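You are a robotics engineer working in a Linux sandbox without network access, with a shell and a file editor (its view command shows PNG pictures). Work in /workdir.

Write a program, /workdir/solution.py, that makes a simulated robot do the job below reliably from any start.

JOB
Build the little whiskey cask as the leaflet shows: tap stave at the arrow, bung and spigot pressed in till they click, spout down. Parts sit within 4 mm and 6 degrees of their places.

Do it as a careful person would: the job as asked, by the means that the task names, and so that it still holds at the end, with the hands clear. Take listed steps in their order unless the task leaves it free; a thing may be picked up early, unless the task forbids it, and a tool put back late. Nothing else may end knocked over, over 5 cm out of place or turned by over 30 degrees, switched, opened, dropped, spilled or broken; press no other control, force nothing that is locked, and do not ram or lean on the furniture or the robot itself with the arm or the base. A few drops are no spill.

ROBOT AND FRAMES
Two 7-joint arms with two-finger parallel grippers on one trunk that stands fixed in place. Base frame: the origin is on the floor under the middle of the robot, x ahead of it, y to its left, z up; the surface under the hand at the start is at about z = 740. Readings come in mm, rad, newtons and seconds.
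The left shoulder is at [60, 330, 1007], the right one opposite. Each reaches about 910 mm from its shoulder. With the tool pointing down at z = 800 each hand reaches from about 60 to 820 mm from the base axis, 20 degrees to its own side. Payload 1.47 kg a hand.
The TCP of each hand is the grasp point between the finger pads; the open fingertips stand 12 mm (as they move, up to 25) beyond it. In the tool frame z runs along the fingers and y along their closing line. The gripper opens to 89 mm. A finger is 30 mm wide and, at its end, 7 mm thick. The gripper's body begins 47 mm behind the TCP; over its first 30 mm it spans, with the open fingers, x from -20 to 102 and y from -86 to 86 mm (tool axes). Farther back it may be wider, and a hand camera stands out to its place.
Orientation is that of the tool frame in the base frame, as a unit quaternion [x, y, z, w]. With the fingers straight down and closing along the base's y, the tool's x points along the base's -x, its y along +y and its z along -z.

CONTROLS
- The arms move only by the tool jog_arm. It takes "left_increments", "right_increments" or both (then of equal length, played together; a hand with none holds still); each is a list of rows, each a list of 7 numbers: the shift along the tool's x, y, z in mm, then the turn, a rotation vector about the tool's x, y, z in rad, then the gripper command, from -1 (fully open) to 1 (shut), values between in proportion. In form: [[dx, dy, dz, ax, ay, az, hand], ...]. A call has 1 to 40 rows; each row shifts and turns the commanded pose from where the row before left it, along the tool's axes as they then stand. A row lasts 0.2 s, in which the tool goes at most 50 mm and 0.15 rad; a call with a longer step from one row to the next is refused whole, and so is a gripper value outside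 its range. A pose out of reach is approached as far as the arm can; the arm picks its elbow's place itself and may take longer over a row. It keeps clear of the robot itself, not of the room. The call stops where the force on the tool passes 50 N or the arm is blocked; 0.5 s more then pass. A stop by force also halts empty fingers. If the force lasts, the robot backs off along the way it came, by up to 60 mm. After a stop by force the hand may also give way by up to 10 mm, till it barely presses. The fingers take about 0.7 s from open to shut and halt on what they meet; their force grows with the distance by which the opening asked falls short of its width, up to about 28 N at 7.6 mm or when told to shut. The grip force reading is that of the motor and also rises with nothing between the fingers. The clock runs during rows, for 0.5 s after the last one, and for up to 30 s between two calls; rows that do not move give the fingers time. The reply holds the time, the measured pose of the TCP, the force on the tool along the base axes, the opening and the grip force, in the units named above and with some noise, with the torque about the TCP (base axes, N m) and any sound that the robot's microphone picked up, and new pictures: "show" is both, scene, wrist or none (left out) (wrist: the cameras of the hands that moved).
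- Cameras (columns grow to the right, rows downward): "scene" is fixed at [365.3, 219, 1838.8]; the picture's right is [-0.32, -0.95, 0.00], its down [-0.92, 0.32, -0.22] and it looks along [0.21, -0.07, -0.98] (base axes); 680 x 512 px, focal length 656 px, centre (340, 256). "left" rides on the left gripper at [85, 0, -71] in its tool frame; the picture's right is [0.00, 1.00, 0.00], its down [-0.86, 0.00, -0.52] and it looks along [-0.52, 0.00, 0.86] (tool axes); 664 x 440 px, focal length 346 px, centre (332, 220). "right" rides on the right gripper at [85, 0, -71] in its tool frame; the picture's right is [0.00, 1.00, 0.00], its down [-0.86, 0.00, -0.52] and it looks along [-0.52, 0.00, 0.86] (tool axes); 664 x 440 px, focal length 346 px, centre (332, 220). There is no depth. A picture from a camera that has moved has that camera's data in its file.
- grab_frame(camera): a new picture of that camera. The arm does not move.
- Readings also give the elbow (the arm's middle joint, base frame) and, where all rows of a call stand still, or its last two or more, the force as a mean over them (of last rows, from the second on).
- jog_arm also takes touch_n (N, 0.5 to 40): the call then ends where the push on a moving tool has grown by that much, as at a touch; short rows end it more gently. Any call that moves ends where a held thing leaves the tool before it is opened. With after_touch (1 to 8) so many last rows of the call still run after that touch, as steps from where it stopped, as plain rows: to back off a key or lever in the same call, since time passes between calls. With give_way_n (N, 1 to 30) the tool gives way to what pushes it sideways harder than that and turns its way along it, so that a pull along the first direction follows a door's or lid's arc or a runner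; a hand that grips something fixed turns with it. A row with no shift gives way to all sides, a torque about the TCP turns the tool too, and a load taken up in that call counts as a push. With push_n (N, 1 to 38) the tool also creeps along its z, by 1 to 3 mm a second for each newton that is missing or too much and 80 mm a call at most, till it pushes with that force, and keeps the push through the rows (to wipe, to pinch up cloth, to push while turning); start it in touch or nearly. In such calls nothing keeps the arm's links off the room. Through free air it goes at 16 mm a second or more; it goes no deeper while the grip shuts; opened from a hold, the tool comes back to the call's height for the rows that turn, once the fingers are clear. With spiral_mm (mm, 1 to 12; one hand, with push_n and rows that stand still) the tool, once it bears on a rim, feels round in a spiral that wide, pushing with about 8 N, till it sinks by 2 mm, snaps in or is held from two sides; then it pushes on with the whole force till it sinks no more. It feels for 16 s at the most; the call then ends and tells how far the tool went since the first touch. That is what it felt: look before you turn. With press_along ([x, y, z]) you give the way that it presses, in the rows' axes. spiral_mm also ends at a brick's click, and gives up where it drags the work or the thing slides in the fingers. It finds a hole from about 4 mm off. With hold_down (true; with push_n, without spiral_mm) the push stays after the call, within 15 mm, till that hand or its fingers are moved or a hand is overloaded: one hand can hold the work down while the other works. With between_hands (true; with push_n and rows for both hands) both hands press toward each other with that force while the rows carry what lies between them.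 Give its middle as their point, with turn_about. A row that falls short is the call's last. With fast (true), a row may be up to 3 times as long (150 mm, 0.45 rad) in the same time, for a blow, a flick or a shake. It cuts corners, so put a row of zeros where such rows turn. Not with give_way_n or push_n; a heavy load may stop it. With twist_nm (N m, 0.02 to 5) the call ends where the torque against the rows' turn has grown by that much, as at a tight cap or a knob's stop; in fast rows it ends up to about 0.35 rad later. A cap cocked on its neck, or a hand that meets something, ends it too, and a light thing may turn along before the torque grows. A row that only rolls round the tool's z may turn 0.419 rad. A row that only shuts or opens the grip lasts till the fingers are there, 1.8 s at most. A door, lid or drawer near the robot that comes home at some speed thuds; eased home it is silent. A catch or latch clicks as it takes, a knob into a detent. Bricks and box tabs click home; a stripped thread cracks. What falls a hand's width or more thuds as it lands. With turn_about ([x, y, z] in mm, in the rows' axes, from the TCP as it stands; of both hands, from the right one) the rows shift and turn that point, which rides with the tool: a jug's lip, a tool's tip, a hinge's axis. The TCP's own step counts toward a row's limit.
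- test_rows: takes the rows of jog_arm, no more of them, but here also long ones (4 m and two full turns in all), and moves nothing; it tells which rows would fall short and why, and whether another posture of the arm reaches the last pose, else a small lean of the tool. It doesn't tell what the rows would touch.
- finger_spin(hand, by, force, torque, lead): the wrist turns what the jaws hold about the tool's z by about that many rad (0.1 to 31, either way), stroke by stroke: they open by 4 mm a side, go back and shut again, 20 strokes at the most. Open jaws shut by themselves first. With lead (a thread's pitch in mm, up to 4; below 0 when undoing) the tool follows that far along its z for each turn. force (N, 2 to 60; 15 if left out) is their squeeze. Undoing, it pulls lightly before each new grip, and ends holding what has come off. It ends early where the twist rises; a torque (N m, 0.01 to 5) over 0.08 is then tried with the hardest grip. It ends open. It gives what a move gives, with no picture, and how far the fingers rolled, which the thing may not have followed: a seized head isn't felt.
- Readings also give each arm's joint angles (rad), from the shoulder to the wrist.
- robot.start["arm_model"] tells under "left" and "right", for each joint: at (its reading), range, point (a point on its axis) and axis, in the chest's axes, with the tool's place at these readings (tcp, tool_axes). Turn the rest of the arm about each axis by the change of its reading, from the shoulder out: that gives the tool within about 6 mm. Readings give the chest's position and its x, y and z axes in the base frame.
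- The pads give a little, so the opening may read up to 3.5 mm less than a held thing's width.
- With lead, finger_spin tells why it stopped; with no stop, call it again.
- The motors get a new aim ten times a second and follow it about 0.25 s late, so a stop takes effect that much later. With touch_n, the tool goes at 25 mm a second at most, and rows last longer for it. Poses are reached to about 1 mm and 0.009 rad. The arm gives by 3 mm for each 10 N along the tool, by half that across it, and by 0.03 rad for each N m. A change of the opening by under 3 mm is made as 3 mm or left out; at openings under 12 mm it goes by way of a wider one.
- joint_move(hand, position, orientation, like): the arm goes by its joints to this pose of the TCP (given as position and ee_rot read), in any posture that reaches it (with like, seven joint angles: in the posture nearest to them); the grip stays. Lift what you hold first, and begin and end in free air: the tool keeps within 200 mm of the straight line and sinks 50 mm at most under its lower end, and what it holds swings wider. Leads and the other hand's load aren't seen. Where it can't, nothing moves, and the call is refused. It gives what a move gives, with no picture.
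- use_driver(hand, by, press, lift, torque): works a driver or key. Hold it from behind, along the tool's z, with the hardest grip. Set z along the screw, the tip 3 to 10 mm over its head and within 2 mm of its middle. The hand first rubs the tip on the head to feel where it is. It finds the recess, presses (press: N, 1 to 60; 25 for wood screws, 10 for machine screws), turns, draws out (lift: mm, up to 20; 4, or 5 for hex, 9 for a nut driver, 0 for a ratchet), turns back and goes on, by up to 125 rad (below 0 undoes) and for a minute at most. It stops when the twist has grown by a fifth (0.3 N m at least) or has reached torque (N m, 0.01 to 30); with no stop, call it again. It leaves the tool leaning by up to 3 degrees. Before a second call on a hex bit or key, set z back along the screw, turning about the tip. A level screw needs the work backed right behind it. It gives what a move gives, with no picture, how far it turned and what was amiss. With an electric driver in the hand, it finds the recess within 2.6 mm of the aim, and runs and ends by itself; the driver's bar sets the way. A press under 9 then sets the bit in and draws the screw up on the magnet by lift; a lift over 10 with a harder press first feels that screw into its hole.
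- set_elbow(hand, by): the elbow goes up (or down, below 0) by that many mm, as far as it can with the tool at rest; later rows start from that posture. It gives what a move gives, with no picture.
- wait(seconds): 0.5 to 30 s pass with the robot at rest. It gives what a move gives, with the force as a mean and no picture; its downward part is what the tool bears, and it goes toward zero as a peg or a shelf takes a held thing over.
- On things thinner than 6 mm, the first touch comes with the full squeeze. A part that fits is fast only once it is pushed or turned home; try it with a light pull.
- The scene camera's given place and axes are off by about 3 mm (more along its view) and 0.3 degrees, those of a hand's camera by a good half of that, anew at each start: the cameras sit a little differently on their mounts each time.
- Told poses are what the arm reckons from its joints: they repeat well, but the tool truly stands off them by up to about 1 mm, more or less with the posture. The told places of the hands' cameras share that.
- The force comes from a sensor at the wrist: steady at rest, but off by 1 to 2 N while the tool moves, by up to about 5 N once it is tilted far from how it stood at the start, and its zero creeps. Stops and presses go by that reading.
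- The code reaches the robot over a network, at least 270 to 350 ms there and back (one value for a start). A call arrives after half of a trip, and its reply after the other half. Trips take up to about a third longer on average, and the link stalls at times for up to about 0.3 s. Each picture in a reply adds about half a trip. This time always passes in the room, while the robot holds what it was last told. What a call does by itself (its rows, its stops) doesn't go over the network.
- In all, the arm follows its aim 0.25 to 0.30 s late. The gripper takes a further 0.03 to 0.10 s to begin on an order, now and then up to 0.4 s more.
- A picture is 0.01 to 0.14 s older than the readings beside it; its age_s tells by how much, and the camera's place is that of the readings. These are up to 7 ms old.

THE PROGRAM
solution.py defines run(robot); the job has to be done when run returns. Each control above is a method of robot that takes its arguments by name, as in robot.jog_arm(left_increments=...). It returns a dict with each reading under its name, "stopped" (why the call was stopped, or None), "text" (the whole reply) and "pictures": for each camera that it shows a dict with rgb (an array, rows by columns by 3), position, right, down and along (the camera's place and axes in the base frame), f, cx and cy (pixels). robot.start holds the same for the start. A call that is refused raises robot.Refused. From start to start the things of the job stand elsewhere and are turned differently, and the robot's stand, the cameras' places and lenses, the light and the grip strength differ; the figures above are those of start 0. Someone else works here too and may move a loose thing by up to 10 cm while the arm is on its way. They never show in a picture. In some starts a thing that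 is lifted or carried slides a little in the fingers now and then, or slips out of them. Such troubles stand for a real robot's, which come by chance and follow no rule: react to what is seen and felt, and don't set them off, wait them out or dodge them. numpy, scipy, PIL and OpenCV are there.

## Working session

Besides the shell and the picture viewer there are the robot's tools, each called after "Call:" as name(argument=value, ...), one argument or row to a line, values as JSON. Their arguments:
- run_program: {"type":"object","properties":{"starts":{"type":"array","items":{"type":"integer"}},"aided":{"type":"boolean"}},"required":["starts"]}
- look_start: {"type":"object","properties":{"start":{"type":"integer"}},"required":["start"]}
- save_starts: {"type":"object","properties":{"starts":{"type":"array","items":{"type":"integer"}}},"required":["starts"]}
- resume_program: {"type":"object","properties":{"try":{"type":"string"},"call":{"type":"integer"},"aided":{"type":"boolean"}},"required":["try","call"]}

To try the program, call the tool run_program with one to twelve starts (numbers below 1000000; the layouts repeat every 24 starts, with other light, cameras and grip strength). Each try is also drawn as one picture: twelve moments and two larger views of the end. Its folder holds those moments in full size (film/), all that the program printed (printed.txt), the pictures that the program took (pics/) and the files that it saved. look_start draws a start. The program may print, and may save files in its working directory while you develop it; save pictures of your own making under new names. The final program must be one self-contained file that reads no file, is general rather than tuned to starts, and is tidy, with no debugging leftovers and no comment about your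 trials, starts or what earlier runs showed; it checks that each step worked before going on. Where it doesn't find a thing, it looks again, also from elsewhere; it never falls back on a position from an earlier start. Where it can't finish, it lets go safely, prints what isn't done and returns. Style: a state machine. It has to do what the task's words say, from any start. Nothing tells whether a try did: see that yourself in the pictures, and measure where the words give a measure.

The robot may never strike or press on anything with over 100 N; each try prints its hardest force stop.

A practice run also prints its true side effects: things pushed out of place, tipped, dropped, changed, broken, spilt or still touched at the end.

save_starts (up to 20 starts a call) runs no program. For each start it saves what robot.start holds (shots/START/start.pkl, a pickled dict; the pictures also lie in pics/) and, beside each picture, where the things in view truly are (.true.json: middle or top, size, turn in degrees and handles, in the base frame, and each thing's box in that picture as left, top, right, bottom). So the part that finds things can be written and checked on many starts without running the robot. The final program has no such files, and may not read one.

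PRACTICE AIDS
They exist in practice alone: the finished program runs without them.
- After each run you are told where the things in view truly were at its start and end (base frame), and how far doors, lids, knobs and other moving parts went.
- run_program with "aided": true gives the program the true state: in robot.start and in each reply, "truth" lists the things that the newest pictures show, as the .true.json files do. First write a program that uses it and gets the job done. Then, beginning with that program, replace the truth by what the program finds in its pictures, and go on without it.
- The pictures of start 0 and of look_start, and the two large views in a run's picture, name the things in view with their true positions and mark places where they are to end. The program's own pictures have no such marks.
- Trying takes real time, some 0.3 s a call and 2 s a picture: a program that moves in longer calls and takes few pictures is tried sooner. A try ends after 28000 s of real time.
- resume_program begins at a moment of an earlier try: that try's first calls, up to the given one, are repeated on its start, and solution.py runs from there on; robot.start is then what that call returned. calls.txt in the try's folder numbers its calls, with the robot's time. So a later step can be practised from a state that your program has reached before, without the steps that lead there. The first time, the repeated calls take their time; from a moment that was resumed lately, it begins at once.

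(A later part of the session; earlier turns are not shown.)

```bash
cd /workdir; cat src/20_view.py
```

```text
# ---------------------------------------------------------------- pictures and fitting shapes to them

def sample(image, uv):
    """The image's values at the points uv (..., 2); zero outside."""
    flat = np.asarray(uv, np.float32).reshape(-1, 2)
    n = len(flat)
    padded = np.zeros((n // 512 + 1, 512, 2), np.float32)
    padded.reshape(-1, 2)[:n] = flat
    values = cv2.remap(image, padded, None, cv2.INTER_LINEAR, borderMode=cv2.BORDER_CONSTANT)
    return values.reshape((-1,) + image.shape[2:])[:n].reshape(uv.shape[:-1] + image.shape[2:])


def blur(image, sigma):
    return cv2.GaussianBlur(image, (0, 0), sigma)


def camera_pose(picture):
    return pose(picture["position"], frame(picture["along"], np.array(picture["right"], float)))


class View:
    """One picture with its camera pose, its colours relative to the bench, and its edges."""

    def __init__(self, picture, mount=np.eye(4), screens=(), bench=None):
        self.told = camera_pose(picture)
        self.pose = self.told @ mount
        self.f = float(picture["f"])
        self.centre = np.array([picture["cx"], picture["cy"]], np.float32) - 0.5
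        self.size = np.array(picture["rgb"].shape[1::-1])
        self.screens = np.concatenate([np.zeros((0, 4, 3))] + list(screens))
        # Highlights are compressed by the camera; undoing that keeps colours alike in sun and shade.
        curve = np.interp(np.arange(256), [0, 190, 218, 245, 255], [0, 190, 222, 267, 297]).astype(np.float32)
        rgb = blur(curve[picture["rgb"]], 0.6)
        smooth = blur(rgb, 0.9) + 4
        red, yellow = np.log(smooth[..., 0] / smooth[..., 1]), np.log(smooth[..., 1] / smooth[..., 2])
        self.bench = self.bench_colour(smooth, red, yellow) if bench is None else bench
        self.red, self.yellow = red - self.bench[0], yellow - self.bench[1]
        self.light = smooth[..., 1] / np.float32(self.bench[2])
        self.clipped = smooth[..., 0] > 288
        r, g, b = cv2.split(rgb)
        k_red, k_yellow = np.exp(self.bench[:2]).astype(np.float32)
        channels = cv2.merge([(r + g + b) / 3, 2.5 * (r / k_red - g), g - k_yellow * b])
        scale = 1 / (blur(channels[..., 0].copy(), 4) + 15)
        gx, gy = (cv2.Scharr(channels, -1, *d, scale=1 / 32) for d in ((1, 0), (0, 1)))
        # Edges as vectors of the doubled angle, so that only the part across a given line can be read off.
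        doubled = np.dstack([(gx * gx - gy * gy).sum(2), 2 * (gx * gy).sum(2)])
        self.edges = doubled * (scale / (np.sqrt(norm(doubled)) + 1e-6))[..., None]
        self.open = (~self.mask(self.screens, 3)).astype(np.float32)
        self.misfits = {}

    def misfit(self, colour):
        """How much each pixel speaks against the colour: ranges of redness, yellowness and brightness."""
        if colour not in self.misfits:
            match = 1
            for image, (low, high), soft in zip((self.red, self.yellow, self.light), colour, (0.05, 0.07, 0.2)):
                match = match * np.clip(0.5 + np.minimum(image - low, high - image) / soft, 0, 1)
            self.misfits[colour] = np.where(self.clipped, np.minimum(1 - match, 0.4), 1 - match) * self.open
        return self.misfits[colour]

    def nearness(self):
        """For eight directions, how near each pixel is to an edge of that direction; stacked into one image."""
        planes = []
        for angle in np.arange(8) * np.pi / 4:
            strength = np.maximum(0, -self.edges @ heading(angle)[:2].astype(np.float32)) ** 2
            plane = strength / (strength + (1.3 * EDGE) ** 2)
            for _ in range(5):
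                plane = np.maximum(plane, 0.82 * cv2.dilate(plane, np.ones((3, 3), np.uint8)))
            planes.append((255 * plane * self.open).astype(np.uint8))
        return np.concatenate(planes)

    def bench_colour(self, smooth, red, yellow):
        """The commonest wood colour in the picture: two colour ratios and its brightness."""
        wood = (smooth[..., 1] > 30) & (smooth[..., 0] < 235) & (red > 0.08) & (yellow > 0.22)
        if wood.sum() < 500:
            return np.array([0.22, 0.4, 100], np.float32)
        counts, bins = np.histogram(red[wood], np.arange(0, 0.7, 0.01))
        wood &= np.abs(red - bins[ndimage.gaussian_filter1d(counts.astype(float), 1.5).argmax()] - 0.005) < 0.04
        return np.array([np.median(c[wood]) for c in (red, yellow, smooth[..., 1])], np.float32)

    @property
    def eye(self):
        return self.pose[:3, 3]

    def doubt(self, point):
        """The axes of the error with which this view alone places a thing."""
        distance = norm(point - self.eye)
        return frame(point - self.eye, self.pose[:3, 0]) * distance * (0.0012, 0.0012, 0.015)

    def project(self, points):
        local = (points - self.eye.astype(points.dtype)) @ self.pose[:3, :3].astype(points.dtype)
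        return local[..., :2] * (self.f / np.maximum(local[..., 2:], 1)) + self.centre

    def inside(self, uv, border=3):
        return ((uv > border) & (uv < self.size - 1 - border)).all(-1)

    def hidden(self, points, quads, depth=1.5):
        """Which points lie more than depth behind one of the quads."""
        corners = quads - self.eye
        normal = np.cross(corners[:, 2] - corners[:, 0], corners[:, 3] - corners[:, 1])
        reach = np.sum(normal * corners.mean(1), axis=1)
        rays = points - self.eye
        uv, box = self.project(points), self.project(quads)
        keep = (reach < 0) & (box.max(1) > uv.min(0, initial=1e9)).all(1) & (box.min(1) < uv.max(0, initial=-1e9)).all(1)
        corners, normal, reach = corners[keep], normal[keep], reach[keep]
        sides = np.cross(corners, np.roll(corners, -1, axis=1)).reshape(-1, 3)
        within = (rays @ sides.T <= 1e-3).reshape(len(rays), len(normal), 4).all(2)
        share = reach / np.minimum(rays @ normal.T, -1e-9)
        return (within & (share < 1 - depth / norm(rays)[:, None])).any(1)

    def mask(self, quads, grow=0):
        """The pixels that the quads cover."""
        image = np.zeros(self.size[::-1], np.uint8)
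        front = ((quads - self.eye) @ self.pose[:3, 2]).min(1) > 3
        for corners in np.clip(self.project(quads[front]), -1e4, 1e4):
            cv2.fillConvexPoly(image, np.round(corners * 4).astype(np.int32), 1, shift=2)
        return (cv2.dilate(image, np.ones((2 * grow + 1,) * 2, np.uint8)) if grow else image) > 0

    def shown_edges(self, shape, t, screens=None, bare=False):
        """The shape's edge samples that this view shows, and their weights; bare leaves out the hands' screens."""
        facing = np.sum(shape.normals * (apply(inv(t), self.eye) - shape.points), axis=2) > 0
        outline = (facing[0] != facing[1]) & shape.convex
        k = np.flatnonzero(outline | (facing[0] & facing[1] & shape.sharp))
        k = k[self.inside(self.project(apply(t, shape.points[k])))]
        quads = [shape.placed(t)] + [self.screens] * (not bare) + [screens] * (screens is not None)
        k = k[~self.hidden(apply(t, shape.points[k]), np.concatenate(quads))]
        return k, shape.weights[k] * np.where(outline[k], 1.0, 0.4)

    def across(self, points, tangents, offsets):
        """Edge strength at the offsets (pixels) across projected edges, with the unit normals used."""
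        uv = self.project(points)
        along = unit(self.project(points + 0.5 * tangents) - uv)
        normal = along[:, ::-1] * (1, -1)
        doubled = np.stack([normal[:, 0] ** 2 - normal[:, 1] ** 2, 2 * normal[:, 0] * normal[:, 1]], axis=1)
        field = sample(self.edges, uv[:, None] + offsets[:, None] * normal[:, None])
        return np.maximum(0, np.sum(field * doubled[:, None], axis=2)), uv, normal

    def pulls(self, shape, t, shown, reach):
        """How far each shown edge sample is from a picture edge: Jacobian by a nudge of t, misses and weights."""
        k, weights = shown
        points = apply(t, shape.points[k])
        offsets = np.arange(-np.ceil(reach * 2) - 1, np.ceil(reach * 2) + 1.1, 0.75)
        strength, uv, normal = self.across(points, shape.tangents[k] @ t[:3, :3].T, offsets)
        left, mid, right = strength[:, :-2], strength[:, 1:-1], strength[:, 2:]
        merit = (mid >= left) * (mid > right) * mid / (mid + EDGE) * np.exp(-0.5 * (offsets[1:-1] / (1.3 * reach)) ** 2)
        rows, best = np.arange(len(k)), merit.argmax(1)
        left, mid, right = left[rows, best], mid[rows, best], right[rows, best]
        miss = offsets[best + 1] + 0.375 * np.clip((left - right) / np.minimum(left - 2 * mid + right, -1e-6), -1, 1)
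        depth = (points - self.eye) @ self.pose[:3, 2]
        slope = np.c_[normal * self.f, -np.sum(normal * (uv - self.centre), axis=1)] / depth[:, None] @ self.pose[:3, :3].T
        trust = (merit[rows, best] > 0) * mid ** 2 / (mid ** 2 + EDGE ** 2)
        return np.c_[slope, np.cross(points - t[:3, 3], slope)], miss, weights * trust

    def agreement(self, shape, t, shown):
        """The weight of the shown samples that lie on a picture edge."""
        if not len(shown[0]):
            return 0.0
        _, miss, weights = self.pulls(shape, t, shown, 1.0)
        return np.sum(weights * np.exp(-0.5 * (miss / 1.1) ** 2))


EDGE = 0.035
FREE = (30, 30, 30, 0.5, 0.5, 0.5)
FLAT = (30, 30, 0.02, 1e-4, 1e-4, 0.5)
IN_HAND = (3, 0.3, 3, 0.04, 0.1, 0.04)
PINNED = (0.02, 0.02, 0.02, 1e-4, 1e-4, 1e-4)


def best_step(parts, prior, home, reach):
    """A robust least-squares step; parts are (Jacobian, misses, weights, Jacobian by that view's own error)."""
    slope, miss, weights = (np.concatenate(p) for p in list(zip(*parts))[:3])
    own = block_diag(*(part[3] for part in parts))
    slope, stiffness = np.c_[slope, own], block_diag(prior, np.eye(own.shape[1]))
    step = np.zeros(len(stiffness))
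    pull = stiffness @ np.r_[home, step[len(home):]]
    for scale in (reach, 0.6 * reach, 0.5 * reach):
        weighted = slope.T * (weights / (1 + ((miss - slope @ step) / scale) ** 2) / (2 * reach))
        step = np.linalg.solve(weighted @ slope + stiffness, weighted @ miss + pull)
    return step[:len(home)]


def fit(shape, t, views, slack=FREE, reaches=(5, 3, 2, 1.2, 1), screens=None, axes=np.eye(3)):
    """Refines the shape's pose on the views' edges; slack is how far it may stray, along and about the axes.

    Gives the pose, the share of its shown edges that the pictures bear out, and how much of them shows.
    """
    both = np.kron(np.eye(2), axes)
    prior = both @ np.diag(1 / np.square(slack)) @ both.T
    first, shown, shown_at = t, None, None
    for reach in reaches:
        if shown is None or np.dot(apart(t, shown_at), (1, 40)) > 5:
            shown, shown_at = [v.shown_edges(shape, t, screens) for v in views], t
        pulls = [(v, *v.pulls(shape, t, s, reach)) for v, s in zip(views, shown) if len(s[0])]
        if not pulls:
            return t, 0.0, 0.0
        parts = [(slope, miss, weights, slope[:, :3] @ v.doubt(t[:3, 3])) for v, slope, miss, weights in pulls]
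        t = nudged(t, best_step(parts, prior, offset(t, first), reach))
    total = sum(s[1].sum() for s in shown)
    return t, sum(v.agreement(shape, t, s) for v, s in zip(views, shown)) / (total + 1e-6), total


def calibrate(shape, t, views, mount, screens, slack=FLAT, tool=None):
    """Finds how a hand's camera sits on its mount from views of one thing.

    With tool, the pose of the tool in the told camera's frame, the open fingers serve as a second mark.
    """
    prior = np.diag(1 / np.square(np.r_[slack, [2.0] * 3, [0.004] * 3, [0.15] * 3, [0.01] * 3]))
    first, fingers, trust = t, np.eye(4), 2 / len(views)
    for reach in (5, 3, 2, 1.5, 1.2, 1):
        parts = []
        for v in views:
            v.pose = v.told @ mount
            marks = [(shape, t, v.shown_edges(shape, t, screens))]
            if tool is not None:
                k, weights = v.shown_edges(FINGERS, v.told @ tool @ fingers, bare=True)
                marks.append((FINGERS, v.told @ tool @ fingers, (k, trust * weights * (FINGERS.points[k, 2] > -24))))
            for mark, at, shown in marks:
                if len(shown[0]):
                    slope, miss, weights = v.pulls(mark, at, shown, reach)
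                    lever = slope[:, 3:] + np.cross(at[:3, 3] - v.eye, slope[:, :3])
                    by_mount = -np.c_[slope[:, :3], lever] @ np.kron(np.eye(2), v.told[:3, :3])
                    by_fingers = slope @ np.kron(np.eye(2), at[:3, :3]) * (mark is FINGERS)
                    slope = slope * (mark is shape)
                    own = slope[:, :3] @ v.doubt(t[:3, 3]) * (len(views) > 1)
                    parts.append((np.c_[slope, by_mount, by_fingers], miss, weights, own))
        if parts:
            step = best_step(parts, prior, np.r_[offset(t, first), offset(mount, SAME), offset(fingers, SAME)], reach)
            t, mount, fingers = nudged(t, step[:6]), nudged(mount, step[6:12]), nudged(fingers, step[12:])
    for v in views:
        v.pose = v.told @ mount
    return t, mount
```

```bash
cd /workdir; cat src/30_find.py; cat tmp/lg.sh tmp/mo.py
```

```text
# ---------------------------------------------------------------- finding things

ANY = (-9, 9)
OAK = ((0.055, 0.5), (-0.08, 9), ANY)
PALE_OAK = ((0.035, 0.25), (-0.1, 0.25), ANY)
GREY = ((-9, -0.06), (-9, -0.15), (-9, 1.6))
UMBER = ((-0.11, 0.14), (-9, -0.07), (-9, 1.6))
PAPER = ((-9, -0.04), (-9, -0.1), (0.6, 9))
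IRON = ((-9, 0.08), (-9, 0.15), (-9, 0.75))
COPPER = ((0.15, 9), (0.03, 9), ANY)
BRASS = ((-0.1, 0.3), (0.22, 9), ANY)
BOSS_BRASS = ((-0.1, 0.3), (0.4, 9), ANY)
WALNUT = ((0.04, 0.4), (-9, -0.02), ANY)


class Kind:
    """What a thing looks like: its shape, a rough outline for searching, and points of its core with their colour.

    rests are the poses in which it stands on the bench; a loose thing may also lie any other way.
    """

    def __init__(self, name, shape, rough, colour, core, rests=(SAME,), flips=(SAME,), loose=True, cell=4.0):
        self.name, self.shape, self.rough, self.colour = name, shape, rough, colour
        self.core, self.rests, self.flips = np.array(core, np.float32), np.array(rests), flips
        self.loose, self.cell = loose, cell
        self.family = name.split()[-1]
        self.round = self.family in ("hoop", "head", "bung")
        self.slack = FREE if loose else FLAT
        self.box = np.array([shape.corners.min(0), shape.corners.max(0)])
        self.size = norm(self.box[1] - self.box[0])

    def skin(self):
        """Points all over the surface, closely enough spaced to keep a finger clear of it."""
        return surface_points(self.shape.quads, 2.0 if self.size < 400 else 7.0)

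    def dots(self):
        """Fewer of them, enough for the gripper's body and the arm."""
        return thinned(self.skin, 6.0)

    def tree(self):
        return cKDTree(self.skin)


class Thing:
    """A thing of a kind at a pose, with the share of its edges that the pictures bore out."""

    def __init__(self, kind, t, score=0.0):
        self.kind, self.pose, self.score = kind, t, score
        self.laid = False  # whether the robot has laid it down where it is

    @property
    def middle(self):
        return apply(self.pose, self.kind.box.mean(0))

    @property
    def quads(self):
        return self.kind.shape.placed(self.pose)

    @property
    def core(self):
        return apply(self.pose, self.kind.core)

    @property
    def skin(self):
        return apply(self.pose, self.kind.skin)

    @property
    def dots(self):
        return apply(self.pose, self.kind.dots)

    @property
    def tilt(self):
        return np.arccos(np.clip(self.pose[2, 2], -1, 1))


def surface_points(quads, spacing):
    points = []
    for a, b, c, d in quads:
        u, v = grid(*(np.linspace(0, 1, int(length / spacing) + 2)
                      for length in (max(norm(b - a), norm(c - d)), max(norm(d - a), norm(c - b))))).T[..., None]
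        points.append((a + (b - a) * u) * (1 - v) + (d + (c - d) * u) * v)
    return thinned(np.concatenate(points), spacing / 2)


def thinned(points, cell):
    return points[np.unique(np.floor(points / cell).astype(np.int64) @ (1, 4099, 4099 ** 2), return_index=True)[1]]


def quads_of(things):
    return np.concatenate([np.zeros((0, 4, 3))] + [thing.quads for thing in things])


def hoop_kind(name, radius, colour):
    return Kind(name, Shape(hoop_rings(radius), spacing=7), Shape(hoop_rings(radius, 16), spacing=25), colour,
                ring(radius - 1.2, 6.3, 12), cell=3.0)


def stave_kind(name, shape):
    return Kind(name, shape, Shape(block((-20.5, 20.5), (-7.5, 3.5), (-62.5, 62.5)), spacing=18), OAK,
                grid((-13, 13), [-2], (-54, 54, 0, -27, 27)),
                rests=[pose(8.5 * Z, about(0, np.pi / 2)), pose(6 * Z, about(0, -np.pi / 2)), pose(65 * Z)],
                flips=(SAME, turn(1, np.pi), pose(-4 * Y) @ turn(2, np.pi), pose(-4 * Y) @ turn(0, np.pi)))


KINDS = {kind.name: kind for kind in (
    Kind("stand", STAND, Shape(block((-69, 94), (-69, 69), (10, 11)), lathe([(45.9, 41), (45.9, 41.6)], 8), spacing=16), GREY,
         np.r_[grid((-60, 60, 84), (-58, 58), [11]), ring(55, 38, 6)], loose=False, cell=6.0),
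    Kind("rack", RACK, Shape(block((-100, 100), (-106, 106), (5, 6)),
                             *(block((x - 11, x + 11), (y - 26, y + 26), (20, 21)) for x, y in SOCKETS), spacing=30), UMBER,
         grid((-88, 88, -40, 40), (-94, 94, -30, 30), [6]), flips=[turn(2, k * np.pi / 2) for k in range(4)], loose=False, cell=6.0),
    Kind("holder", HOLDER, Shape(block((-29.5, 29.5), (-49.5, 49.5), (4, 5)), lathe([(8.5, 21), (8.5, 22)], 8) - 28 * Y, spacing=10),
         UMBER, grid((-23, 23), (-43, 43, 0), [5]), flips=(SAME, turn(2, np.pi)), loose=False),
    Kind("leaflet", LEAFLET, LEAFLET, PAPER,
         [(-96 + 0.581 * (z - 4), y, z) for z in (9, 70, 130) for y in (-204, 204, 0)], loose=False, cell=6.0),
    stave_kind("oak stave", STAVE),
    stave_kind("tap stave", TAP_STAVE),
    hoop_kind("iron hoop", 60.5, IRON),
    hoop_kind("copper hoop", 57.8, COPPER),
    hoop_kind("brass hoop", 55.2, BRASS),
    Kind("head", HEAD, Shape(lathe([(52.4, 9), (52.4, 14), (15.9, 14), (15.9, 28.3), (8, 28.3), (8, 25)], 12), spacing=27), PALE_OAK,
         np.r_[ring(43, 12, 8), ring(12, 25, 3)]),
    Kind("bung", BUNG, Shape(lathe([(7.4, -13.5), (7.4, 0), (11.7, 0), (11.7, 14)], 8), spacing=7), WALNUT,
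         np.r_[ring(8, 4, 3), ring(-8, 10, 3)],
         rests=[pose(11.7 * Z, about(0, np.pi / 2)), pose(15 * Z, about(0, np.pi)), pose(22 * Z)],
         flips=(SAME, turn(0, np.pi), pose(14 * Z) @ turn(0, np.pi)), cell=2.5),
    Kind("spigot", SPIGOT, Shape(block((-27, 0), (-7.3, 7.3), (-7.2, 7.2)), block((0, 17), (-3.6, 3.6), (-3.6, 3.6)),
                                 block((-26, -5), (-2.7, 2.7), (14, 21)), spacing=7), BRASS,
         [(-22, 0, 0), (12, 0, 0), (-5, 4, -2), (-5, -4, -2), (-20, 4, -2), (-20, -4, -2)],
         rests=[pose(35 * Z), pose(7.8 * Z, about(0, np.pi / 2)), pose(7.8 * Z, about(0, -np.pi / 2))],
         flips=[turn(0, k * np.pi / 2) for k in range(4)], cell=2.5),
)}


class Hull:
    """The cells of a box that have the kind's colour in all views that show them."""

    def __init__(self, kind, views, low, high, known=()):
        self.low, self.cell = np.asarray(low, np.float32), kind.cell
        self.count = np.ceil((np.asarray(high) - low) / self.cell).astype(int) + 1
        index = np.indices(self.count, np.int16).reshape(3, -1).T
        doubt, seen = np.zeros((2, len(index)), np.float32)
        for v in views:
            misfit = cv2.erode(v.misfit(kind.colour), np.ones((3, 3), np.uint8))
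            values = sample(cv2.merge([misfit, v.open]), v.project(self.low + index * np.float32(self.cell)))
            keep = doubt + values[:, 0] < 2.5
            index, doubt, seen = index[keep], (doubt + values[:, 0])[keep], (seen + values[:, 1])[keep]
        self.values = np.zeros(self.count, np.float32)
        worth = np.exp(-doubt * 3 / np.clip(seen, 1, 4)) * (seen > min(2, len(views)) - 0.5)
        self.values[tuple(index.T)] = worth
        self.points = self.low + index[worth > 0.6] * np.float32(self.cell)
        self.explain(kind, views, known)

    def explain(self, kind, views, known):
        """Keeps as points only the cells whose colour the known things don't account for in two views."""
        bare = np.zeros(len(self.points))
        cover = quads_of([thing for thing in known if thing.kind.name not in ("rack", "holder")])
        for v in views:
            own = (v.misfit(kind.colour) < 0.3) & (v.open > 0) & ~v.mask(cover, 3)
            bare += sample(own.astype(np.float32), v.project(self.points))
        self.points = self.points[bare > min(2, len(views)) - 0.5]

    def solid_points(self):
        """The points that lie in a lump of some size."""
        near = cKDTree(self.points).query_ball_point(self.points, 3 * self.cell, return_length=True)
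        return self.points[near > 60].astype(float)

    def at(self, points):
        index = np.round((points - self.low) / self.cell).astype(int)
        within = ((index >= 0) & (index < self.count)).all(-1)
        return self.values[tuple(np.clip(index, 0, self.count - 1).T)] * within


def seed_poses(kind, hull, random, count):
    """Random poses whose cores lie in the hull."""
    rests = kind.rests[random.integers(len(kind.rests), size=count)]
    r = about(2, random.uniform(-np.pi, np.pi, count)) @ rests[:, :3, :3]
    free = random.random(count) < 0.7 * kind.loose
    r[free] = Rotation.from_rotvec(random.normal(size=(free.sum(), 3)) * random.choice([0.15, 0.5, 1.5], (free.sum(), 1))
                                   ).as_matrix() @ r[free]
    r = r.astype(np.float32)
    p = hull.points[random.integers(len(hull.points), size=count)] + random.uniform(-0.5, 0.5, (count, 3)) * kind.cell
    p -= np.einsum("nij,nj->ni", r, kind.core[random.integers(len(kind.core), size=count)])
    p[~free, 2] = TABLE + rests[~free, 2, 3]
    lack = np.zeros(count)
    for k, point in enumerate(kind.core):
        lack += 1 - hull.at(p + r @ point)
        keep = lack < 0.7 + (0.2 if kind.loose else 0.55) * k
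        p, r, lack = p[keep], r[keep], lack[keep]
    return p.astype(np.float32), r, -lack


def merit(kind, p, r, views):
    """How well each of many poses matches the views, by rough outline and colour."""
    rough = kind.rough
    level = np.sum(rough.normals * rough.points, axis=2)[:, None]
    turned = r.transpose(0, 2, 1)
    points = p[:, None] + rough.points.astype(np.float32) @ turned
    ahead = points + rough.tangents.astype(np.float32) @ turned
    core = p[:, None] + kind.core @ turned
    edge, shown, misfit, seen = np.zeros((4, len(p)))
    for v in views:
        values = sample(cv2.merge([v.misfit(kind.colour), v.open]), v.project(core)).sum(1)
        misfit += values[:, 0]
        seen += values[:, 1]
        k = np.flatnonzero(values[:, 1] > 1)
        facing = np.einsum("nj,nji->ni", v.eye - p[k], r[k]) @ rough.normals.transpose(0, 2, 1) > level
        i, j = np.nonzero((facing[0] != facing[1]) & rough.convex)
        uv = v.project(points[k[i], j])
        along = v.project(ahead[k[i], j]) - uv
        weights = rough.weights[j] * sample(v.open, uv) * norm(along)
        uv[:, 1] += v.size[1] * (np.round(bearing(along) * 8 / np.pi) % 8)
        edge += np.bincount(k[i], weights * sample(v.nearness, uv) / 255, len(p))
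        shown += np.bincount(k[i], weights, len(p))
    sunk = np.maximum(0, TABLE - 3 - points[..., 2].min(1))
    return edge / (shown + 10) - 0.8 * (misfit + 1) / (seen + 1) - 0.03 * sunk


def best_apart(p, scores, cell, each, most):
    """The indices of the best scores, with at most so many in each cell of space."""
    order = np.argsort(-scores)
    keys = np.floor(p[order] / cell).astype(np.int64) @ (1, 4099, 4099 ** 2)
    by_cell = np.argsort(keys, kind="stable")
    rank = np.empty(len(p), int)
    rank[by_cell] = np.arange(len(p)) - np.searchsorted(keys[by_cell], keys[by_cell])
    return order[rank < each][:most]


def likely_poses(kind, views, hull, random, most):
    """The poses that a random search and some hill climbing leave over, best first."""
    count = int(np.clip(len(hull.points) * 100, 6e4, 5e5))
    p, r, scores = seed_poses(kind, hull, random, count)
    if not len(p):
        return []
    k = best_apart(p, scores, kind.size / 10, 40, 8000)
    p, r, scores = p[k], r[k], merit(kind, p[k], r[k], views)
    freedom = np.array([1, 1, 1, 1, 1, 1] if kind.loose else [1, 1, 0, 0, 0, 1])
    for reach, kept in zip((4, 4, 3, 3, 2, 2, 1.5, 1.5, 1, 1), (300, 200, 150, 120, 100, 80, 70, 60, 60, 60)):
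        k = best_apart(p, scores, kind.size / 8, 4, kept)
        p, r, scores = p[k], r[k], scores[k]
        steps = random.normal(size=(len(p), 14, 6)) * freedom * (random.random((len(p), 14, 6)) < 0.5)
        steps *= reach * min(1, kind.size / 70) * np.r_[1, 1, 1, [3 / kind.size] * 3]
        steps[:, 0] = 0
        p = (p[:, None] + steps[..., :3]).reshape(-1, 3).astype(np.float32)
        r = (Rotation.from_rotvec(steps[..., 3:].reshape(-1, 3)).as_matrix() @ np.repeat(r, 14, 0)).astype(np.float32)
        scores = merit(kind, p, r, views)
        k = scores.reshape(-1, 14).argmax(1) + 14 * np.arange(len(p) // 14)
        p, r, scores = p[k], r[k], scores[k]
    poses = []
    for k in np.argsort(-scores):
        t = pose(p[k], Rotation.from_matrix(r[k]).as_matrix())
        if len(poses) < most and all(gap(kind, t, other) > kind.size / 15 for other in poses):
            poses.append(t)
    return poses


def gap(kind, a, b):
    """How far the kind's core at one pose is from its core at another, whichever way round."""
    return norm(apply(a, kind.core)[:, None] - apply(b, kind.core)).min(1).mean()


def tint_share(thing, views, screens):
    """The share of the thing's core that shows its colour where nothing hides it."""
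    misfit = seen = 0.0
    for v in views:
        uv = v.project(thing.core[~v.hidden(thing.core, screens)])
        misfit += sample(v.misfit(thing.kind.colour), uv).sum()
        seen += sample(v.open, uv).sum()
    return 1 - (misfit + 0.5) / (seen + 0.5)


def refined(kind, t, views, screens, slack=None, axes=np.eye(3)):
    """The thing at the pose that a fit from t reaches; its score counts edges and colour."""
    views = [v for v in views if v.inside(v.project(apply(t, kind.core))).any()]
    fitted, share, total = fit(kind.shape, t, views, slack or kind.slack, screens=screens, axes=axes)
    thing = Thing(kind, fitted)
    if apply(fitted, kind.shape.corners)[:, 2].min() > TABLE - 5:
        thing.score = share * total / (total + 15) * min(1, 1.15 * tint_share(thing, views, screens))
    return thing


def settled(kind, t, views, screens):
    """The best fit near t, whichever way round; a weak one is tried again from poses around it."""
    best = max((refined(kind, t @ flip, views, screens) for flip in kind.flips), key=lambda thing: thing.score)
    random = np.random.default_rng(0)
    for k in range(12 * kind.loose):
        if best.score > 0.66:
            break
        jolt = nudged(SAME, random.normal(size=6) * (1.5, 1.5, 1.5, 0.03, 0.03, 0.2))
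        thing = refined(kind, best.pose @ kind.flips[k % len(kind.flips)] @ jolt, views, screens)
        if thing.score > best.score:
            best = thing
    if kind.family == "hoop" and best.tilt > np.pi / 2:
        best.pose = best.pose @ pose(kind.box[1, 2] * Z) @ turn(0, np.pi)
    if kind.round and np.sin(best.tilt) > 0.25:
        best.pose = pose(best.pose[:3, 3], frame(best.pose[:3, 2], np.cross(Z, best.pose[:3, 2])))
    return best


def overlap(a, b):
    """Whether two things would take up the same room."""
    return (norm(a.core[:, None] - b.core).min(1) < 9).sum() > 2 or norm(a.middle - b.middle) < 9


def find(kind, views, low, high, known=(), most=1, least=0.5):
    """Up to so many things of the kind in a box of space, besides the known things."""
    random = np.random.default_rng(len(known) + len(views))
    hull = Hull(kind, views, low, high, known)
    found, misses = [], 0
    while len(found) < most and misses < 3 and len(hull.points) > 3:
        others = list(known) + found
        tried = [refined(kind, t, views, quads_of(others)) for t in likely_poses(kind, views, hull, random, 6 + 2 * (most - len(found)))]
        before = len(found)
        tried.sort(key=lambda thing: -thing.score)
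        for thing in tried:
            others = list(known) + found
            if len(found) == most or thing.score < 0.75 * max(least, tried[0].score):
                break
            if not any(overlap(thing, other) for other in others if other.kind.loose):
                thing = settled(kind, thing.pose, views, quads_of(others))
                if thing.score > least and not any(overlap(thing, other) for other in others if other.kind.loose):
                    found.append(thing)
        misses += len(found) == before
        hull.explain(kind, views, list(known) + found)
    return found


# lg.sh RUN FROM TO [all]
f=/workdir/runs/$1/log.txt
awk -v a=$2 -v b=$3 -v all=$4 '{n=substr($1,2,length($1)-2)+0} n>=a && n<=b && (all!="" || $0 !~ /^\[[0-9]*\]    [lr] j/ || $0 ~ /STOP [^t]/) && $0 !~ /STATE (approach|take|choose)/' $f | sed 's/  */ /g; s/\[ /[/g; s/ \]/]/g' | cut -c1-${W:-170}
import sys,glob,cv2,numpy as np
run=sys.argv[1];ims=[]
for a in sys.argv[2:]:
    f=glob.glob('/workdir/runs/%s/d%03d_*.jpg'%(run,int(a)))
    if f: im=cv2.imread(f[0]);ims+=[im[:,k:k+560] for k in range(0,im.shape[1],560)]
    else: import pickle;ims.append(cv2.resize((255*(cv2.imdecode(pickle.load(open('/workdir/runs/%s/v%03d.pkl'%(run,int(a)),'rb'))['png'],1)[...,::-1]/255.)**.7).astype(np.uint8),(560,371)))
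    cv2.putText(ims[-1],a,(5,20),0,.7,(255,255,255),2)
sys.path.insert(0,'/workdir/tmp');from data import tile
tile([np.ascontiguousarray(i) for i in ims],3,sc=0.85)
```

```bash
cd /workdir; W=190 bash tmp/lg.sh 014_start231 0 2000 | grep -v "^\[[0-9]*\] \(oak\|stand\|rack\|holder\|leaflet\|head\|iron\|copper\|brass\|spigot\|bung\|tap\)" | head -260
```

```text
[0] STATE survey built 0 real 0
[24] missing [] strays 0
[30] camera left [-1.5 -0.6 2.7 -1.4 -1. -1.6] told [0.9 0.7 0.8 0.1 0.1 0.1] stand [474.98 131.92 740.] 0.6027574337852655
[37] camera right [0.7 -1.7 -1.8 -0.5 2.8 2.4] told [-0.2 0.6 0.8 0.1 0. 0.] stand [475.3 131.51 740.] 0.6257172287841278
[37] refit rack True 0.74 [648.7 335.8 750.5] tilt 0.0 [0.6 1.7 -0. 0. 0. 0.2]
[37] refit holder True 0.75 [658.7 80.2 753.5] tilt 0.0 [1.8 3.2 -0. 0. 0. 0.2]
[37] refit leaflet True 0.29 [976.9 109.8 873.] tilt 0.0 [-0.2 1.9 -0. 0. -0. 0.1]
[37] refit head True 0.77 [765.5 -238. 754.6] tilt 0.6 [2.2 0.8 2. 0. -0.4 0.6]
[37] refit iron hoop True 0.76 [512.8 -39.2 745.6] tilt 0.3 [2.2 2.7 0.1 0.3 0.1 5.5]
[37] refit copper hoop True 0.83 [717.7 -54.9 746.1] tilt 0.3 [3.1 2.1 0.3 -0.3 -0.9 -3.4]
[37] refit brass hoop True 0.82 [489. -205.7 746.3] tilt 0.1 [1.3 2.2 -0.3 0. -0.2 -1.]
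[37] refit spigot True 0.70 [659. 104.9 774.1] tilt 1.1 [0.9 2.5 2.9 -0.6 1.1 0.6]
[37] refit bung True 0.74 [743.5 81.6 751.7] tilt 89.4 [1.2 2.4 -1.9 -0.8 -0.2 0.2]
[37] refit tap stave True 0.73 [565.2 407.9 808.6] tilt 0.3 [0.1 1.9 -0.2 0.1 0. 0.6]
[37] refit oak stave True 0.71 [442.5 292.1 748.] tilt 89.8 [1.4 1.4 -1.9 0.3 0. 0.1]
[37] refit oak stave True 0.70 [646.3 335.7 808.6] tilt 0.1 [0.6 1.4 -1.1 0.1 0.2 0.]
[37] refit oak stave True 0.73 [566.7 335.5 808.7] tilt 0.6 [1. 1.6 -1.6 0.2 0. 0.4]
[37] refit oak stave True 0.70 [640.8 497.4 748.7] tilt 90.4 [-0.6 1.5 -0.5 -0. 0.2 0.1]
[37] refit oak stave True 0.73 [777.5 375.2 747.6] tilt 89.5 [0.2 2.1 -2. -0.1 -0.5 0.1]
[37] refit oak stave True 0.72 [662.2 203. 747.9] tilt 89.7 [1.1 2. -2.4 -0.1 0.2 0.1]
[37] refit oak stave True 0.75 [711.3 506.2 802.4] tilt 0.2 [0.1 1.7 -2.4 0.1 0. 0.3]
[42] refit tap stave True 0.73 [565.4 407.6 808.2] tilt 0.1 [0.1 -0.3 -0.5 0.1 0.3 0.1]
[42] TAKE left tap stave [565. 408. 808.] tilt 0 cost 1.8 final 1 width 11.6 open 27.6 at [0. -2.7 60.4] way [0. 0. -1.] down 0
[48] feel left -0.2
[51] load 0.59 [-0.1 0.5 0.9 -0.4 0.3 1.3]
[51] STATE set_stave built 0 real 145
[57] load 0.70 [1. 0.4 -1.2 -0.2 -0.2 -0.9]
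[59] feel left 0.4
[61] load 0.70 [0.1 0.2 0.1 -0. 0. -0.5]
[61] sighted True [0.3 0.1 0. -0. -0. 0.1]
[65] feel left -0.6
[66] feel left 0.7
[70] refit tap stave True 0.71 [527.9 133.8 826.2] tilt 0.1 [0. 1.4 0.2 0.1 0.3 -0.]
[70] CONFIRM 0 tap stave [1.4 0.1] [0.3 1.3 -0.3 0. -0.1 0.1]
[75] refit oak stave True 0.69 [646.9 335.2 808.3] tilt 0.5 [0.2 -0.2 -0.4 -0.5 -0.2 0.]
[75] TAKE left oak stave [647. 335. 808.] tilt 1 cost 2.0 final 1 width 11.6 open 27.6 at [-2. -2.7 60.4] way [0. 0. -1.] down 1
[80] feel left -0.0
[83] load 0.60 [0.1 0.4 1. -0.3 0.9 1.2]
[83] STATE set_stave built 1 real 188
[87] load 0.70 [0.7 0.3 -0.5 -0.2 -0.2 -0.6]
[89] feel left 0.5
[91] load 0.64 [-0.5 0.2 0.4 0. -0.1 -0.4]
[91] sighted True [0.6 0.2 0. -0. -0. -0.]
[95] feel left -0.4
[96] feel left 0.3
[100] refit oak stave True 0.66 [510. 169.3 825.6] tilt 0.2 [-1.6 0.2 -0. -0.3 -0.3 0.6]
[100] CONFIRM 1 oak stave [1.4 0.6] [-0.7 0.8 -0.9 -0.2 -0. 0.6]
[105] refit oak stave True 0.74 [566.9 335.7 807.7] tilt 0.1 [0.2 0.3 -0.1 0.2 0.1 -0.1]
[105] TAKE left oak stave [567. 336. 808.] tilt 0 cost 1.6 final 1 width 11.6 open 27.6 at [-2. -2.7 60.4] way [0. 0. -1.] down 0
[111] feel left 0.0
[114] load 0.58 [-0.5 0.5 0.2 -0.4 -0.3 1.1]
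[114] STATE set_stave built 2 real 230
[118] load 0.70 [0.4 0.3 -0.5 -0. 0.1 -0.5]
[120] feel left 0.2
[122] load 0.70 [-0.2 0.1 -0. 0.1 0. -0.3]
[122] sighted True [0. 0.5 0. 0. -0. 0.2]
[126] feel left 0.3
[127] feel left 0.8
[131] refit oak stave True 0.69 [472.1 183. 826.2] tilt 0.1 [-2.6 -0.3 0. 0. 0. 0.5]
[131] CONFIRM 2 oak stave [2.3 0.6] [-2.3 -0.1 -0.3 -0.1 0. 0.6]
[136] refit oak stave True 0.67 [712.2 505.9 802.2] tilt 0.2 [0.4 -0.2 -0.5 0.3 0.1 0.1]
[136] TAKE left oak stave [712. 506. 802.] tilt 0 cost 1.9 final 1 width 11.6 open 27.6 at [-2. -2.7 60.4] way [0. 0. -1.] down 0
[140] feel left -0.6
[143] load 0.62 [-0.1 0.4 0.9 -0.2 0.4 1.]
[143] STATE set_stave built 3 real 271
[147] load 0.72 [0. 0.2 -0.4 -0.1 0.3 -0.4]
[151] feel left -0.1
[153] load 0.70 [0.1 0.2 -0.1 -0.1 0. -0.3]
[153] sighted True [-0.1 0.1 0. 0. -0. 0.]
[157] feel left 0.7
[158] feel left 0.4
[162] refit oak stave True 0.64 [437.3 166.8 825.4] tilt 0.1 [-1.3 -1.2 -0.3 0. -0.1 0.9]
[162] CONFIRM 3 oak stave [1.8 0.6] [-1.1 -0.9 -1.1 -0. -0.1 0.6]
[169] refit oak stave True 0.72 [442.4 291.9 747.4] tilt 89.5 [-0.5 -0.2 -0.5 0.1 -0.1 0.2]
[169] TAKE left oak stave [442. 292. 747.] tilt 89 cost 4.4 final 0 width 43.2 open 59.2 at [0. -18.8 32.1] way [0. 0.5 -0.87] down 59
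[175] feel left -0.8
[178] load 0.43 [1.3 0.1 -0.8 1.6 0.7 -0.4]
[178] STATE set_down built 4 real 333
[183] load 0.70 [0. 0. 0.8 -0.2 -0.4 -0.2]
[188] load 0.68 [-0.3 0. -1.1 -0. 0.1 -0.]
[191] l jog_ 4 T [415.7 292.2 835.] w 43.2 F [0.2 -0.5 0.4] t 347.3 STOP stopped in row 4 (left hand): the force on the tool changed by as much as was asked; the commanded pose now lies on t
[191] feel left 1.8
[195] refit oak stave True 0.74 [398.4 301.4 802.] tilt 0.6 [-1.3 1.3 -1.5 0.4 0.3 0.2]
[200] refit oak stave True 0.70 [398.9 301.2 801.9] tilt 0.0 [0.5 -0.2 -0.1 -0.3 -0.5 -0.3]
[200] TAKE left oak stave [399. 301. 802.] tilt 0 cost 1.7 final 1 width 11.6 open 27.6 at [-2. -2.7 60.4] way [0. 0. -1.] down 0
[204] feel left 0.5
[207] load 0.68 [0.2 -0. 0.8 0.7 -0. 0.9]
[207] STATE set_stave built 4 real 370
[212] load 0.65 [0.4 -0.1 -0.4 0.1 0.2 0.2]
[216] feel left 0.6
[218] load 0.69 [0.4 -0.2 -0.1 0.2 -0.3 0.1]
[218] sighted True [0. -0. 0. -0. 0. 0.]
[222] feel left 0.3
[223] l jog_ 11 T [427.2 130. 887.] w 11.6 F [0.7 -0.4 0.] t 394.9 STOP stopped in row 11 (left hand): the force on the tool changed by as much as was asked; the commanded pose now lies on t
[223] feel left 1.1
[227] refit oak stave True 0.68 [423.8 131.4 826.3] tilt 0.1 [0.2 0.7 -0.1 0. -0. 0.6]
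[227] CONFIRM 4 oak stave [0.2 0.7] [-0. 0. -0.2 -0. -0. 0.7]
[233] refit oak stave True 0.73 [641.7 497.6 747.7] tilt 89.3 [-0.9 0.3 -0.4 0.2 -0.7 -0.2]
[233] TAKE left oak stave [642. 498. 748.] tilt 89 cost 6.2 final 0 width 41.9 open 50.9 at [0. -23.4 10.8] way [0. 0.97 -0.26] down 15
[239] feel left 0.2
[242] load 0.00 [0. 0. 0. 0. 0. 0.]
[242] PRINT take: the oak stave can't be made out in the hand
[242] STATE recover built 5 real 428
[243] STATE set_down built 5 real 429
[245] PRINT set_down: joint_move was refused: it found no way there; nothing moved
[245] STATE recover built 5 real 431
[245] STATE unload built 5 real 431
[247] l jog_ 31 T [400.7 299.5 779.7] w 35.2 F [-0.1 0.3 0.1] t 440.3 STOP stopped in row 31 (left hand): the force on the tool changed by as much as was asked; the commanded pose now lies o
[247] feel left 12.7
[249] STATE survey built 5 real 440
[274] recheck leaflet False [977. 110. 873.] [0. 0. 0. 0. 0. 0.]
[274] recheck head True [765. -239. 754.] [-0.6 -1. -0.8 -0.1 0.2 -0.1]
[274] recheck spigot True [659. 104. 773.] [0.2 -0.7 -1.5 0.2 -0. -0.]
[274] recheck bung True [744. 81. 750.] [0.3 -0.7 -1.3 0.3 0.1 -0.2]
[274] recheck oak stave True [473. 184. 826.] [1.1 0.6 -0. 0.3 0.1 -0.6]
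[274] missing [] strays 0
[278] refit oak stave True 0.68 [397.8 300.8 748.] tilt 89.6 [0.6 0. -0.1 1. -0.5 -0.1]
[278] TAKE left oak stave [398. 301. 748.] tilt 90 cost 5.0 final 0 width 39.1 open 55.1 at [0. -24. 61.] way [0. 0.87 -0.5] down 30
[284] feel left -0.5
[287] load 0.53 [15.1 -0.5 14.5 0.3 17.5 1.3]
[287] STATE set_down built 5 real 496
[292] load 0.59 [-13.8 1.1 -14.2 -1.2 -17.5 -1.1]
[296] load 0.70 [-0.4 0.4 0.1 0.1 -0. -0.]
[300] feel left 0.7
[304] refit oak stave True 0.68 [399.8 300.6 801.8] tilt 0.6 [-0.3 1.4 -0.7 -0.7 0.1 0.6]
[310] refit oak stave True 0.76 [400. 300.9 802.3] tilt 0.2 [0.2 0.3 0.5 0.6 -0.2 -1.2]
[310] TAKE left oak stave [400. 301. 802.] tilt 0 cost 1.5 final 1 width 11.6 open 27.6 at [-2. -2.7 60.4] way [0. 0. -1.] down 0
[314] feel left -0.0
[317] load 0.68 [0.7 0.1 1. 0.4 -0.2 0.8]
[317] STATE set_stave built 5 real 533
[325] load 0.74 [0.8 -0.1 -0.9 0.3 -0.1 -0.1]
[329] feel left 0.8
[331] load 0.73 [0.3 -0.2 0.1 0.3 -0.3 -0.1]
[331] sighted True [0.1 -0.3 0. -0. -0. 0.1]
[335] feel left -0.1
[336] feel left 1.0
[340] refit oak stave True 0.74 [438.7 95.7 825.7] tilt 0.3 [-1.5 1.4 -0.6 0.5 0.2 0.7]
[340] CONFIRM 5 oak stave [1. 0.4] [-0.5 0.4 -0.8 0.3 -0. 0.3]
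[349] refit oak stave True 0.69 [662.4 203.1 747.6] tilt 89.2 [-0.2 0.4 0.3 1. 0.3 -0.1]
[349] recheck spigot True [659. 105. 774.] [0.1 0.8 1.1 0.6 -0. 0.1]
[351] refit oak stave True 0.70 [662.5 203.1 747.6] tilt 89.0 [0.1 -0. 0. -0.1 0.2 0.1]
[351] TAKE left oak stave [662. 203. 748.] tilt 89 cost 7.5 final 0 width 40.8 open 45.8 at [0. -25.2 3.3] way [0. 0.97 -0.26] down 15
[356] feel left -0.3
[359] load 0.60 [0.2 0.6 0.6 1.5 -0.2 -0.]
[359] STATE set_down built 6 real 610
[366] load 0.68 [-0.5 0.1 1. 0.5 -0.2 -0.1]
[370] load 0.71 [0. -0. -0.2 0.5 -0.1 -0.1]
[374] l jog_ 4 T [414.7 322. 806.6] w 41.6 F [-0.1 0.1 2.1] t 645.8 STOP stopped in row 4 (left hand): the force on the tool changed by as much as was asked; the commanded pose now lies on t
[374] feel left 1.2
[378] refit oak stave True 0.71 [400.3 301.4 802.] tilt 0.7 [0.3 1.6 -1. -0.3 0.5 -1.]
[383] refit oak stave True 0.72 [400.4 301.3 802.] tilt 0.1 [0.1 -0.2 -0. 0.5 -0.2 0.1]
[383] TAKE left oak stave [400. 301. 802.] tilt 0 cost 1.6 final 1 width 11.6 open 27.6 at [-2. -2.7 60.4] way [0. 0. -1.] down 0
[389] feel left 0.2
[392] load 0.69 [0.9 0.2 0.7 0.4 0.2 0.8]
[392] STATE set_stave built 6 real 648
[400] load 0.74 [0.8 -0. -0.7 0.2 0. -0.2]
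[403] feel left 0.5
[405] load 0.71 [0. -0.2 -0. 0.4 0. -0.]
[405] sighted True [0. -0.3 0.1 -0. -0. 0.]
[409] feel left 0.0
[410] l jog_ 11 T [475.7 83.4 899.9] w 11.6 F [0.5 -0.1 -1.] t 701.4 STOP stopped in row 7 (left hand): the force on the tool changed by as much as was asked; the commanded pose now lies on 
[410] feel left 14.2
[410] PRINT set_stave: the stave doesn't go into the groove
[410] STATE recover built 6 real 680
[411] STATE set_stave built 6 real 685
[418] load 0.74 [0. -0.1 -0. 0. -0. 0.2]
[420] feel left 1.1
[422] load 0.74 [0.1 -0.2 -0.2 0.2 -0.1 0.1]
[422] sighted True [0.2 -0.1 0.1 -0. -0. -0.2]
[426] feel left 0.2
[427] l jog_ 11 T [476.5 83.9 900.2] w 11.6 F [0.5 -0.2 0.1] t 731.1 STOP stopped in row 7 (left hand): the force on the tool changed by as much as was asked; the commanded pose now lies on 
[427] feel left 14.7
[427] PRINT set_stave: the stave doesn't go into the groove
[427] STATE recover built 6 real 713
[428] STATE set_stave built 6 real 719
[435] load 0.73 [-0.4 -0.1 0.1 0.1 0. 0.1]
[439] feel left 0.9
[441] load 0.76 [-0.3 -0.2 0. 0.2 -0.1 0.2]
[441] sighted True [0.2 -0.4 0. -0. -0. -0.]
[445] feel left 0.9
[446] feel left 1.0
[450] refit oak stave True 0.72 [474.6 80.7 826.] tilt 0.1 [-1.4 1.1 -0.2 -0.1 -0.1 0.9]
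[450] CONFIRM 6 oak stave [1. 0.7] [-0.9 -0. -0.5 0. -0.1 0.7]
[455] refit oak stave True 0.70 [777.4 374.9 748.] tilt 90.3 [0.3 -0.3 0.5 1.2 1.9 0.3]
[455] STATE slide built 7 real 766
[455] TAKE left oak stave [777. 375. 748.] tilt 90 cost 0.2 SLIDE [-5. 13.1 0. 0. 0. 0.]
[460] l jog_ 11 T [788.7 373.3 783.] w 54.8 F [0.5 0.6 0.4] t 788.3 STOP stopped in row 10 (left hand): the force on the tool changed by as much as was asked; the commanded pose now lies on 
[460] feel left 7.3
[466] refit oak stave True 0.69 [773. 387.7 747.8] tilt 90.5 [-0.9 -0.4 0.7 2. 10.6 -0.]
[470] refit oak stave True 0.76 [772.9 387.7 748.4] tilt 90.3 [-0.1 -0.1 0.6 -0.5 -1.4 0.1]
[470] STATE slide built 7 real 789
[470] TAKE left oak stave [773. 388. 748.] tilt 90 cost 0.6 SLIDE [-5.4 -34.6 0. 0. 0. 0.]
[474] l jog_ 11 T [765.1 388.9 782.] w 54.8 F [0.4 1.3 0.5] t 812.4 STOP stopped in row 9 (left hand): the force on the tool changed by as much as was asked; the commanded pose now lies on t
[474] feel left 6.3
[480] refit oak stave True 0.71 [770.6 357. 748.] tilt 88.2 [1. 2.5 -0.7 -2.3 0.4 -1.]
[484] refit oak stave True 0.67 [770.4 357.6 747.7] tilt 88.4 [-0.2 0.6 -0.2 0.4 1.7 0.]
[488] refit oak stave True 0.74 [770.4 357.1 748.2] tilt 88.2 [0. -0.5 0.5 -0.4 -1. -0.]
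[488] STATE slide built 7 real 824
[488] TAKE left oak stave [770. 357. 748.] tilt 88 cost 0.6 SLIDE [6. 34.5 0. 0. 0. 0.]
[494] l jog_ 11 T [764.1 359.3 782.2] w 54.8 F [0.4 1.3 0.1] t 852.6 STOP stopped in row 9 (left hand): the force on the tool changed by as much as was asked; the commanded pose now lies on 
[494] feel left 6.6
[500] refit oak stave True 0.72 [776. 389.5 747.2] tilt 89.0 [-0.6 -0.7 -0.7 1. 0.6 0.2]
[506] refit oak stave True 0.70 [776. 389.4 747.9] tilt 89.7 [0.1 -0.1 0.7 0.6 -0.3 0.]
[506] TAKE left oak stave [776. 389. 748.] tilt 90 cost 9.6 final 0 width 40.5 open 45.5 at [0. -26.5 16.5] way [0. 0.71 -0.71] down 45
[510] feel left 0.3
[512] l jog_ 6 [775.3 372.6 795.5] w 0.0 F [0.5 0. -0.2] t 884.2 STOP stopped in row 4 (left hand): the held thing left the tool; the commanded pose is now the measured one
[512] PRINT take: the oak stave slipped out of the left hand
[512] STATE recover built 7 real 856
[513] STATE survey built 7 real 858
[538] recheck spigot True [659. 104. 772.] [-0.4 -0.5 -1.4 0. 0. -0.1]
[538] recheck oak stave True [438. 168. 826.] [0.6 1.4 0.1 -0.2 0. -0.]
[538] recheck oak stave True [423. 132. 826.] [-0.6 0.6 -0.1 -0.1 -0.5 -0.3]
[538] recheck oak stave True [438. 96. 825.] [-1.2 -0. -0.6 0.4 0.4 -1.]
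[538] recheck oak stave True [475. 80. 825.] [0.1 -0.6 -1.2 -0. 0.3 0.2]
[538] missing [] strays 0
[542] refit oak stave True 0.69 [773.1 392. 747.1] tilt 89.1 [0.5 -0.1 -0.2 -0.1 1.3 0.2]
[544] refit oak stave True 0.66 [773.3 392.2 747.1] tilt 88.8 [0.2 0.1 0. -0.3 0. 0.1]
[544] TAKE left oak stave [773. 392. 747.] tilt 89 cost 7.8 final 0 width 39.3 open 48.3 at [0. -27.4 1.4] way [0. 0.71 -0.71] down 44
[550] feel left -0.3
[552] PRINT take: the oak stave isn't between the fingers as it should be
[552] STATE recover built 7 real 912
[553] STATE survey built 7 real 913
[578] recheck oak stave True [772. 393. 748.] [-1.1 0.9 0.7 0.3 -0.6 0.2]
[578] missing [] strays 0
[582] refit oak stave True 0.69 [772.6 392.9 747.5] tilt 89.1 [0.4 -0.2 -0.3 -0.2 -0.7 0.3]
[582] TAKE left oak stave [773. 393. 748.] tilt 89 cost 8.1 final 0 width 39.3 open 48.3 at [0. -28. -10.7] way [0. 0.87 -0.5] down 30
[586] feel left -0.6
[589] load 0.64 [0.4 0.5 0.3 0.2 -0.4 0.4]
[589] STATE set_down built 7 real 962
[595] load 0.69 [-0.3 0.1 0.5 -0.1 0. -0.]
[598] load 0.68 [-0.1 0. 0.1 -0.1 -0.1 0.]
[600] feel left 0.7
[604] refit oak stave True 0.61 [399.3 300.7 802.6] tilt 0.1 [-0.3 1.1 0.3 -0.3 -0.1 -0.4]
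[609] refit oak stave True 0.72 [399.9 301.1 801.9] tilt 0.1 [0.5 0.4 -0.7 0.1 0.1 0.6]
[609] TAKE left oak stave [400. 301. 802.] tilt 0 cost 1.6 final 1 width 11.6 open 27.6 at [0. -2.7 60.4] way [0. 0. -1.] down 0
[614] feel left 0.4
[617] load 0.70 [1.2 0.1 0.9 0.5 -0.1 0.7]
[617] STATE set_stave built 7 real 994
[622] load 0.69 [0. -0.1 0.1 0.2 0.3 -0.1]
[624] feel left 0.9
[626] load 0.65 [0.4 -0.1 -0.2 0.3 -0.5 -0.1]
[626] sighted True [-0. -0.4 0.1 0. -0. 0.2]
[630] feel left 0.1
[631] feel left 0.2
[635] refit oak stave True 0.61 [511.8 95.5 825.7] tilt 0.3 [-0.8 -0.4 0.1 -0.5 0.2 0.7]
[635] CONFIRM 7 oak stave [1. 0.8] [0.2 -0.6 -0.8 -0.3 0.2 0.8]
[640] refit iron hoop True 0.72 [512.5 -38.9 745.9] tilt 0.7 [-0. 0.3 0.7 -0.6 0.4 6.9]
[640] TAKE right iron hoop [512. -39. 746.] tilt 1 cost 1.4 final 1 width 3.9 open 19.9 at [0. 58.4 27.3] way [0. 0. -1.] down 1
[644] feel left -0.6
[647] load 0.53 [0.1 -0. 0.2 -0.2 0.1 0.1]
[647] STATE set_hoop built 8 real 1040
[655] load 0.68 [0.5 0.2 -0.5 -0.2 0.4 -0.1]
[655] sighted True [-0.4 0.2 -0.3 0. 0. -0.4]
[660] load 0.55 [-0.3 -0. 0.6 -0.1 -0.3 -0.2]
[660] sighted True [-0.5 0.5 -0.4 -0. -0. -0.7]
[664] feel left -0.1
[668] refit iron hoop True 0.68 [475.8 132.4 839.8] tilt 0.6 [0.8 0.5 0.2 0.6 0.1 -0.]
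[668] CONFIRM 8 iron hoop [1. 0.6] [0.8 0.5 0.2 0.6 0.1 -0.]
[673] refit copper hoop True 0.80 [717.3 -54.5 745.9] tilt 0.2 [-0.3 0.4 0.6 -0.2 -0. -1.6]
[673] TAKE right copper hoop [717. -55. 746.] tilt 0 cost 1.6 final 1 width 4.4 open 20.4 at [21.3 -51.4 27.3] way [0. 0. -1.] down 0
```

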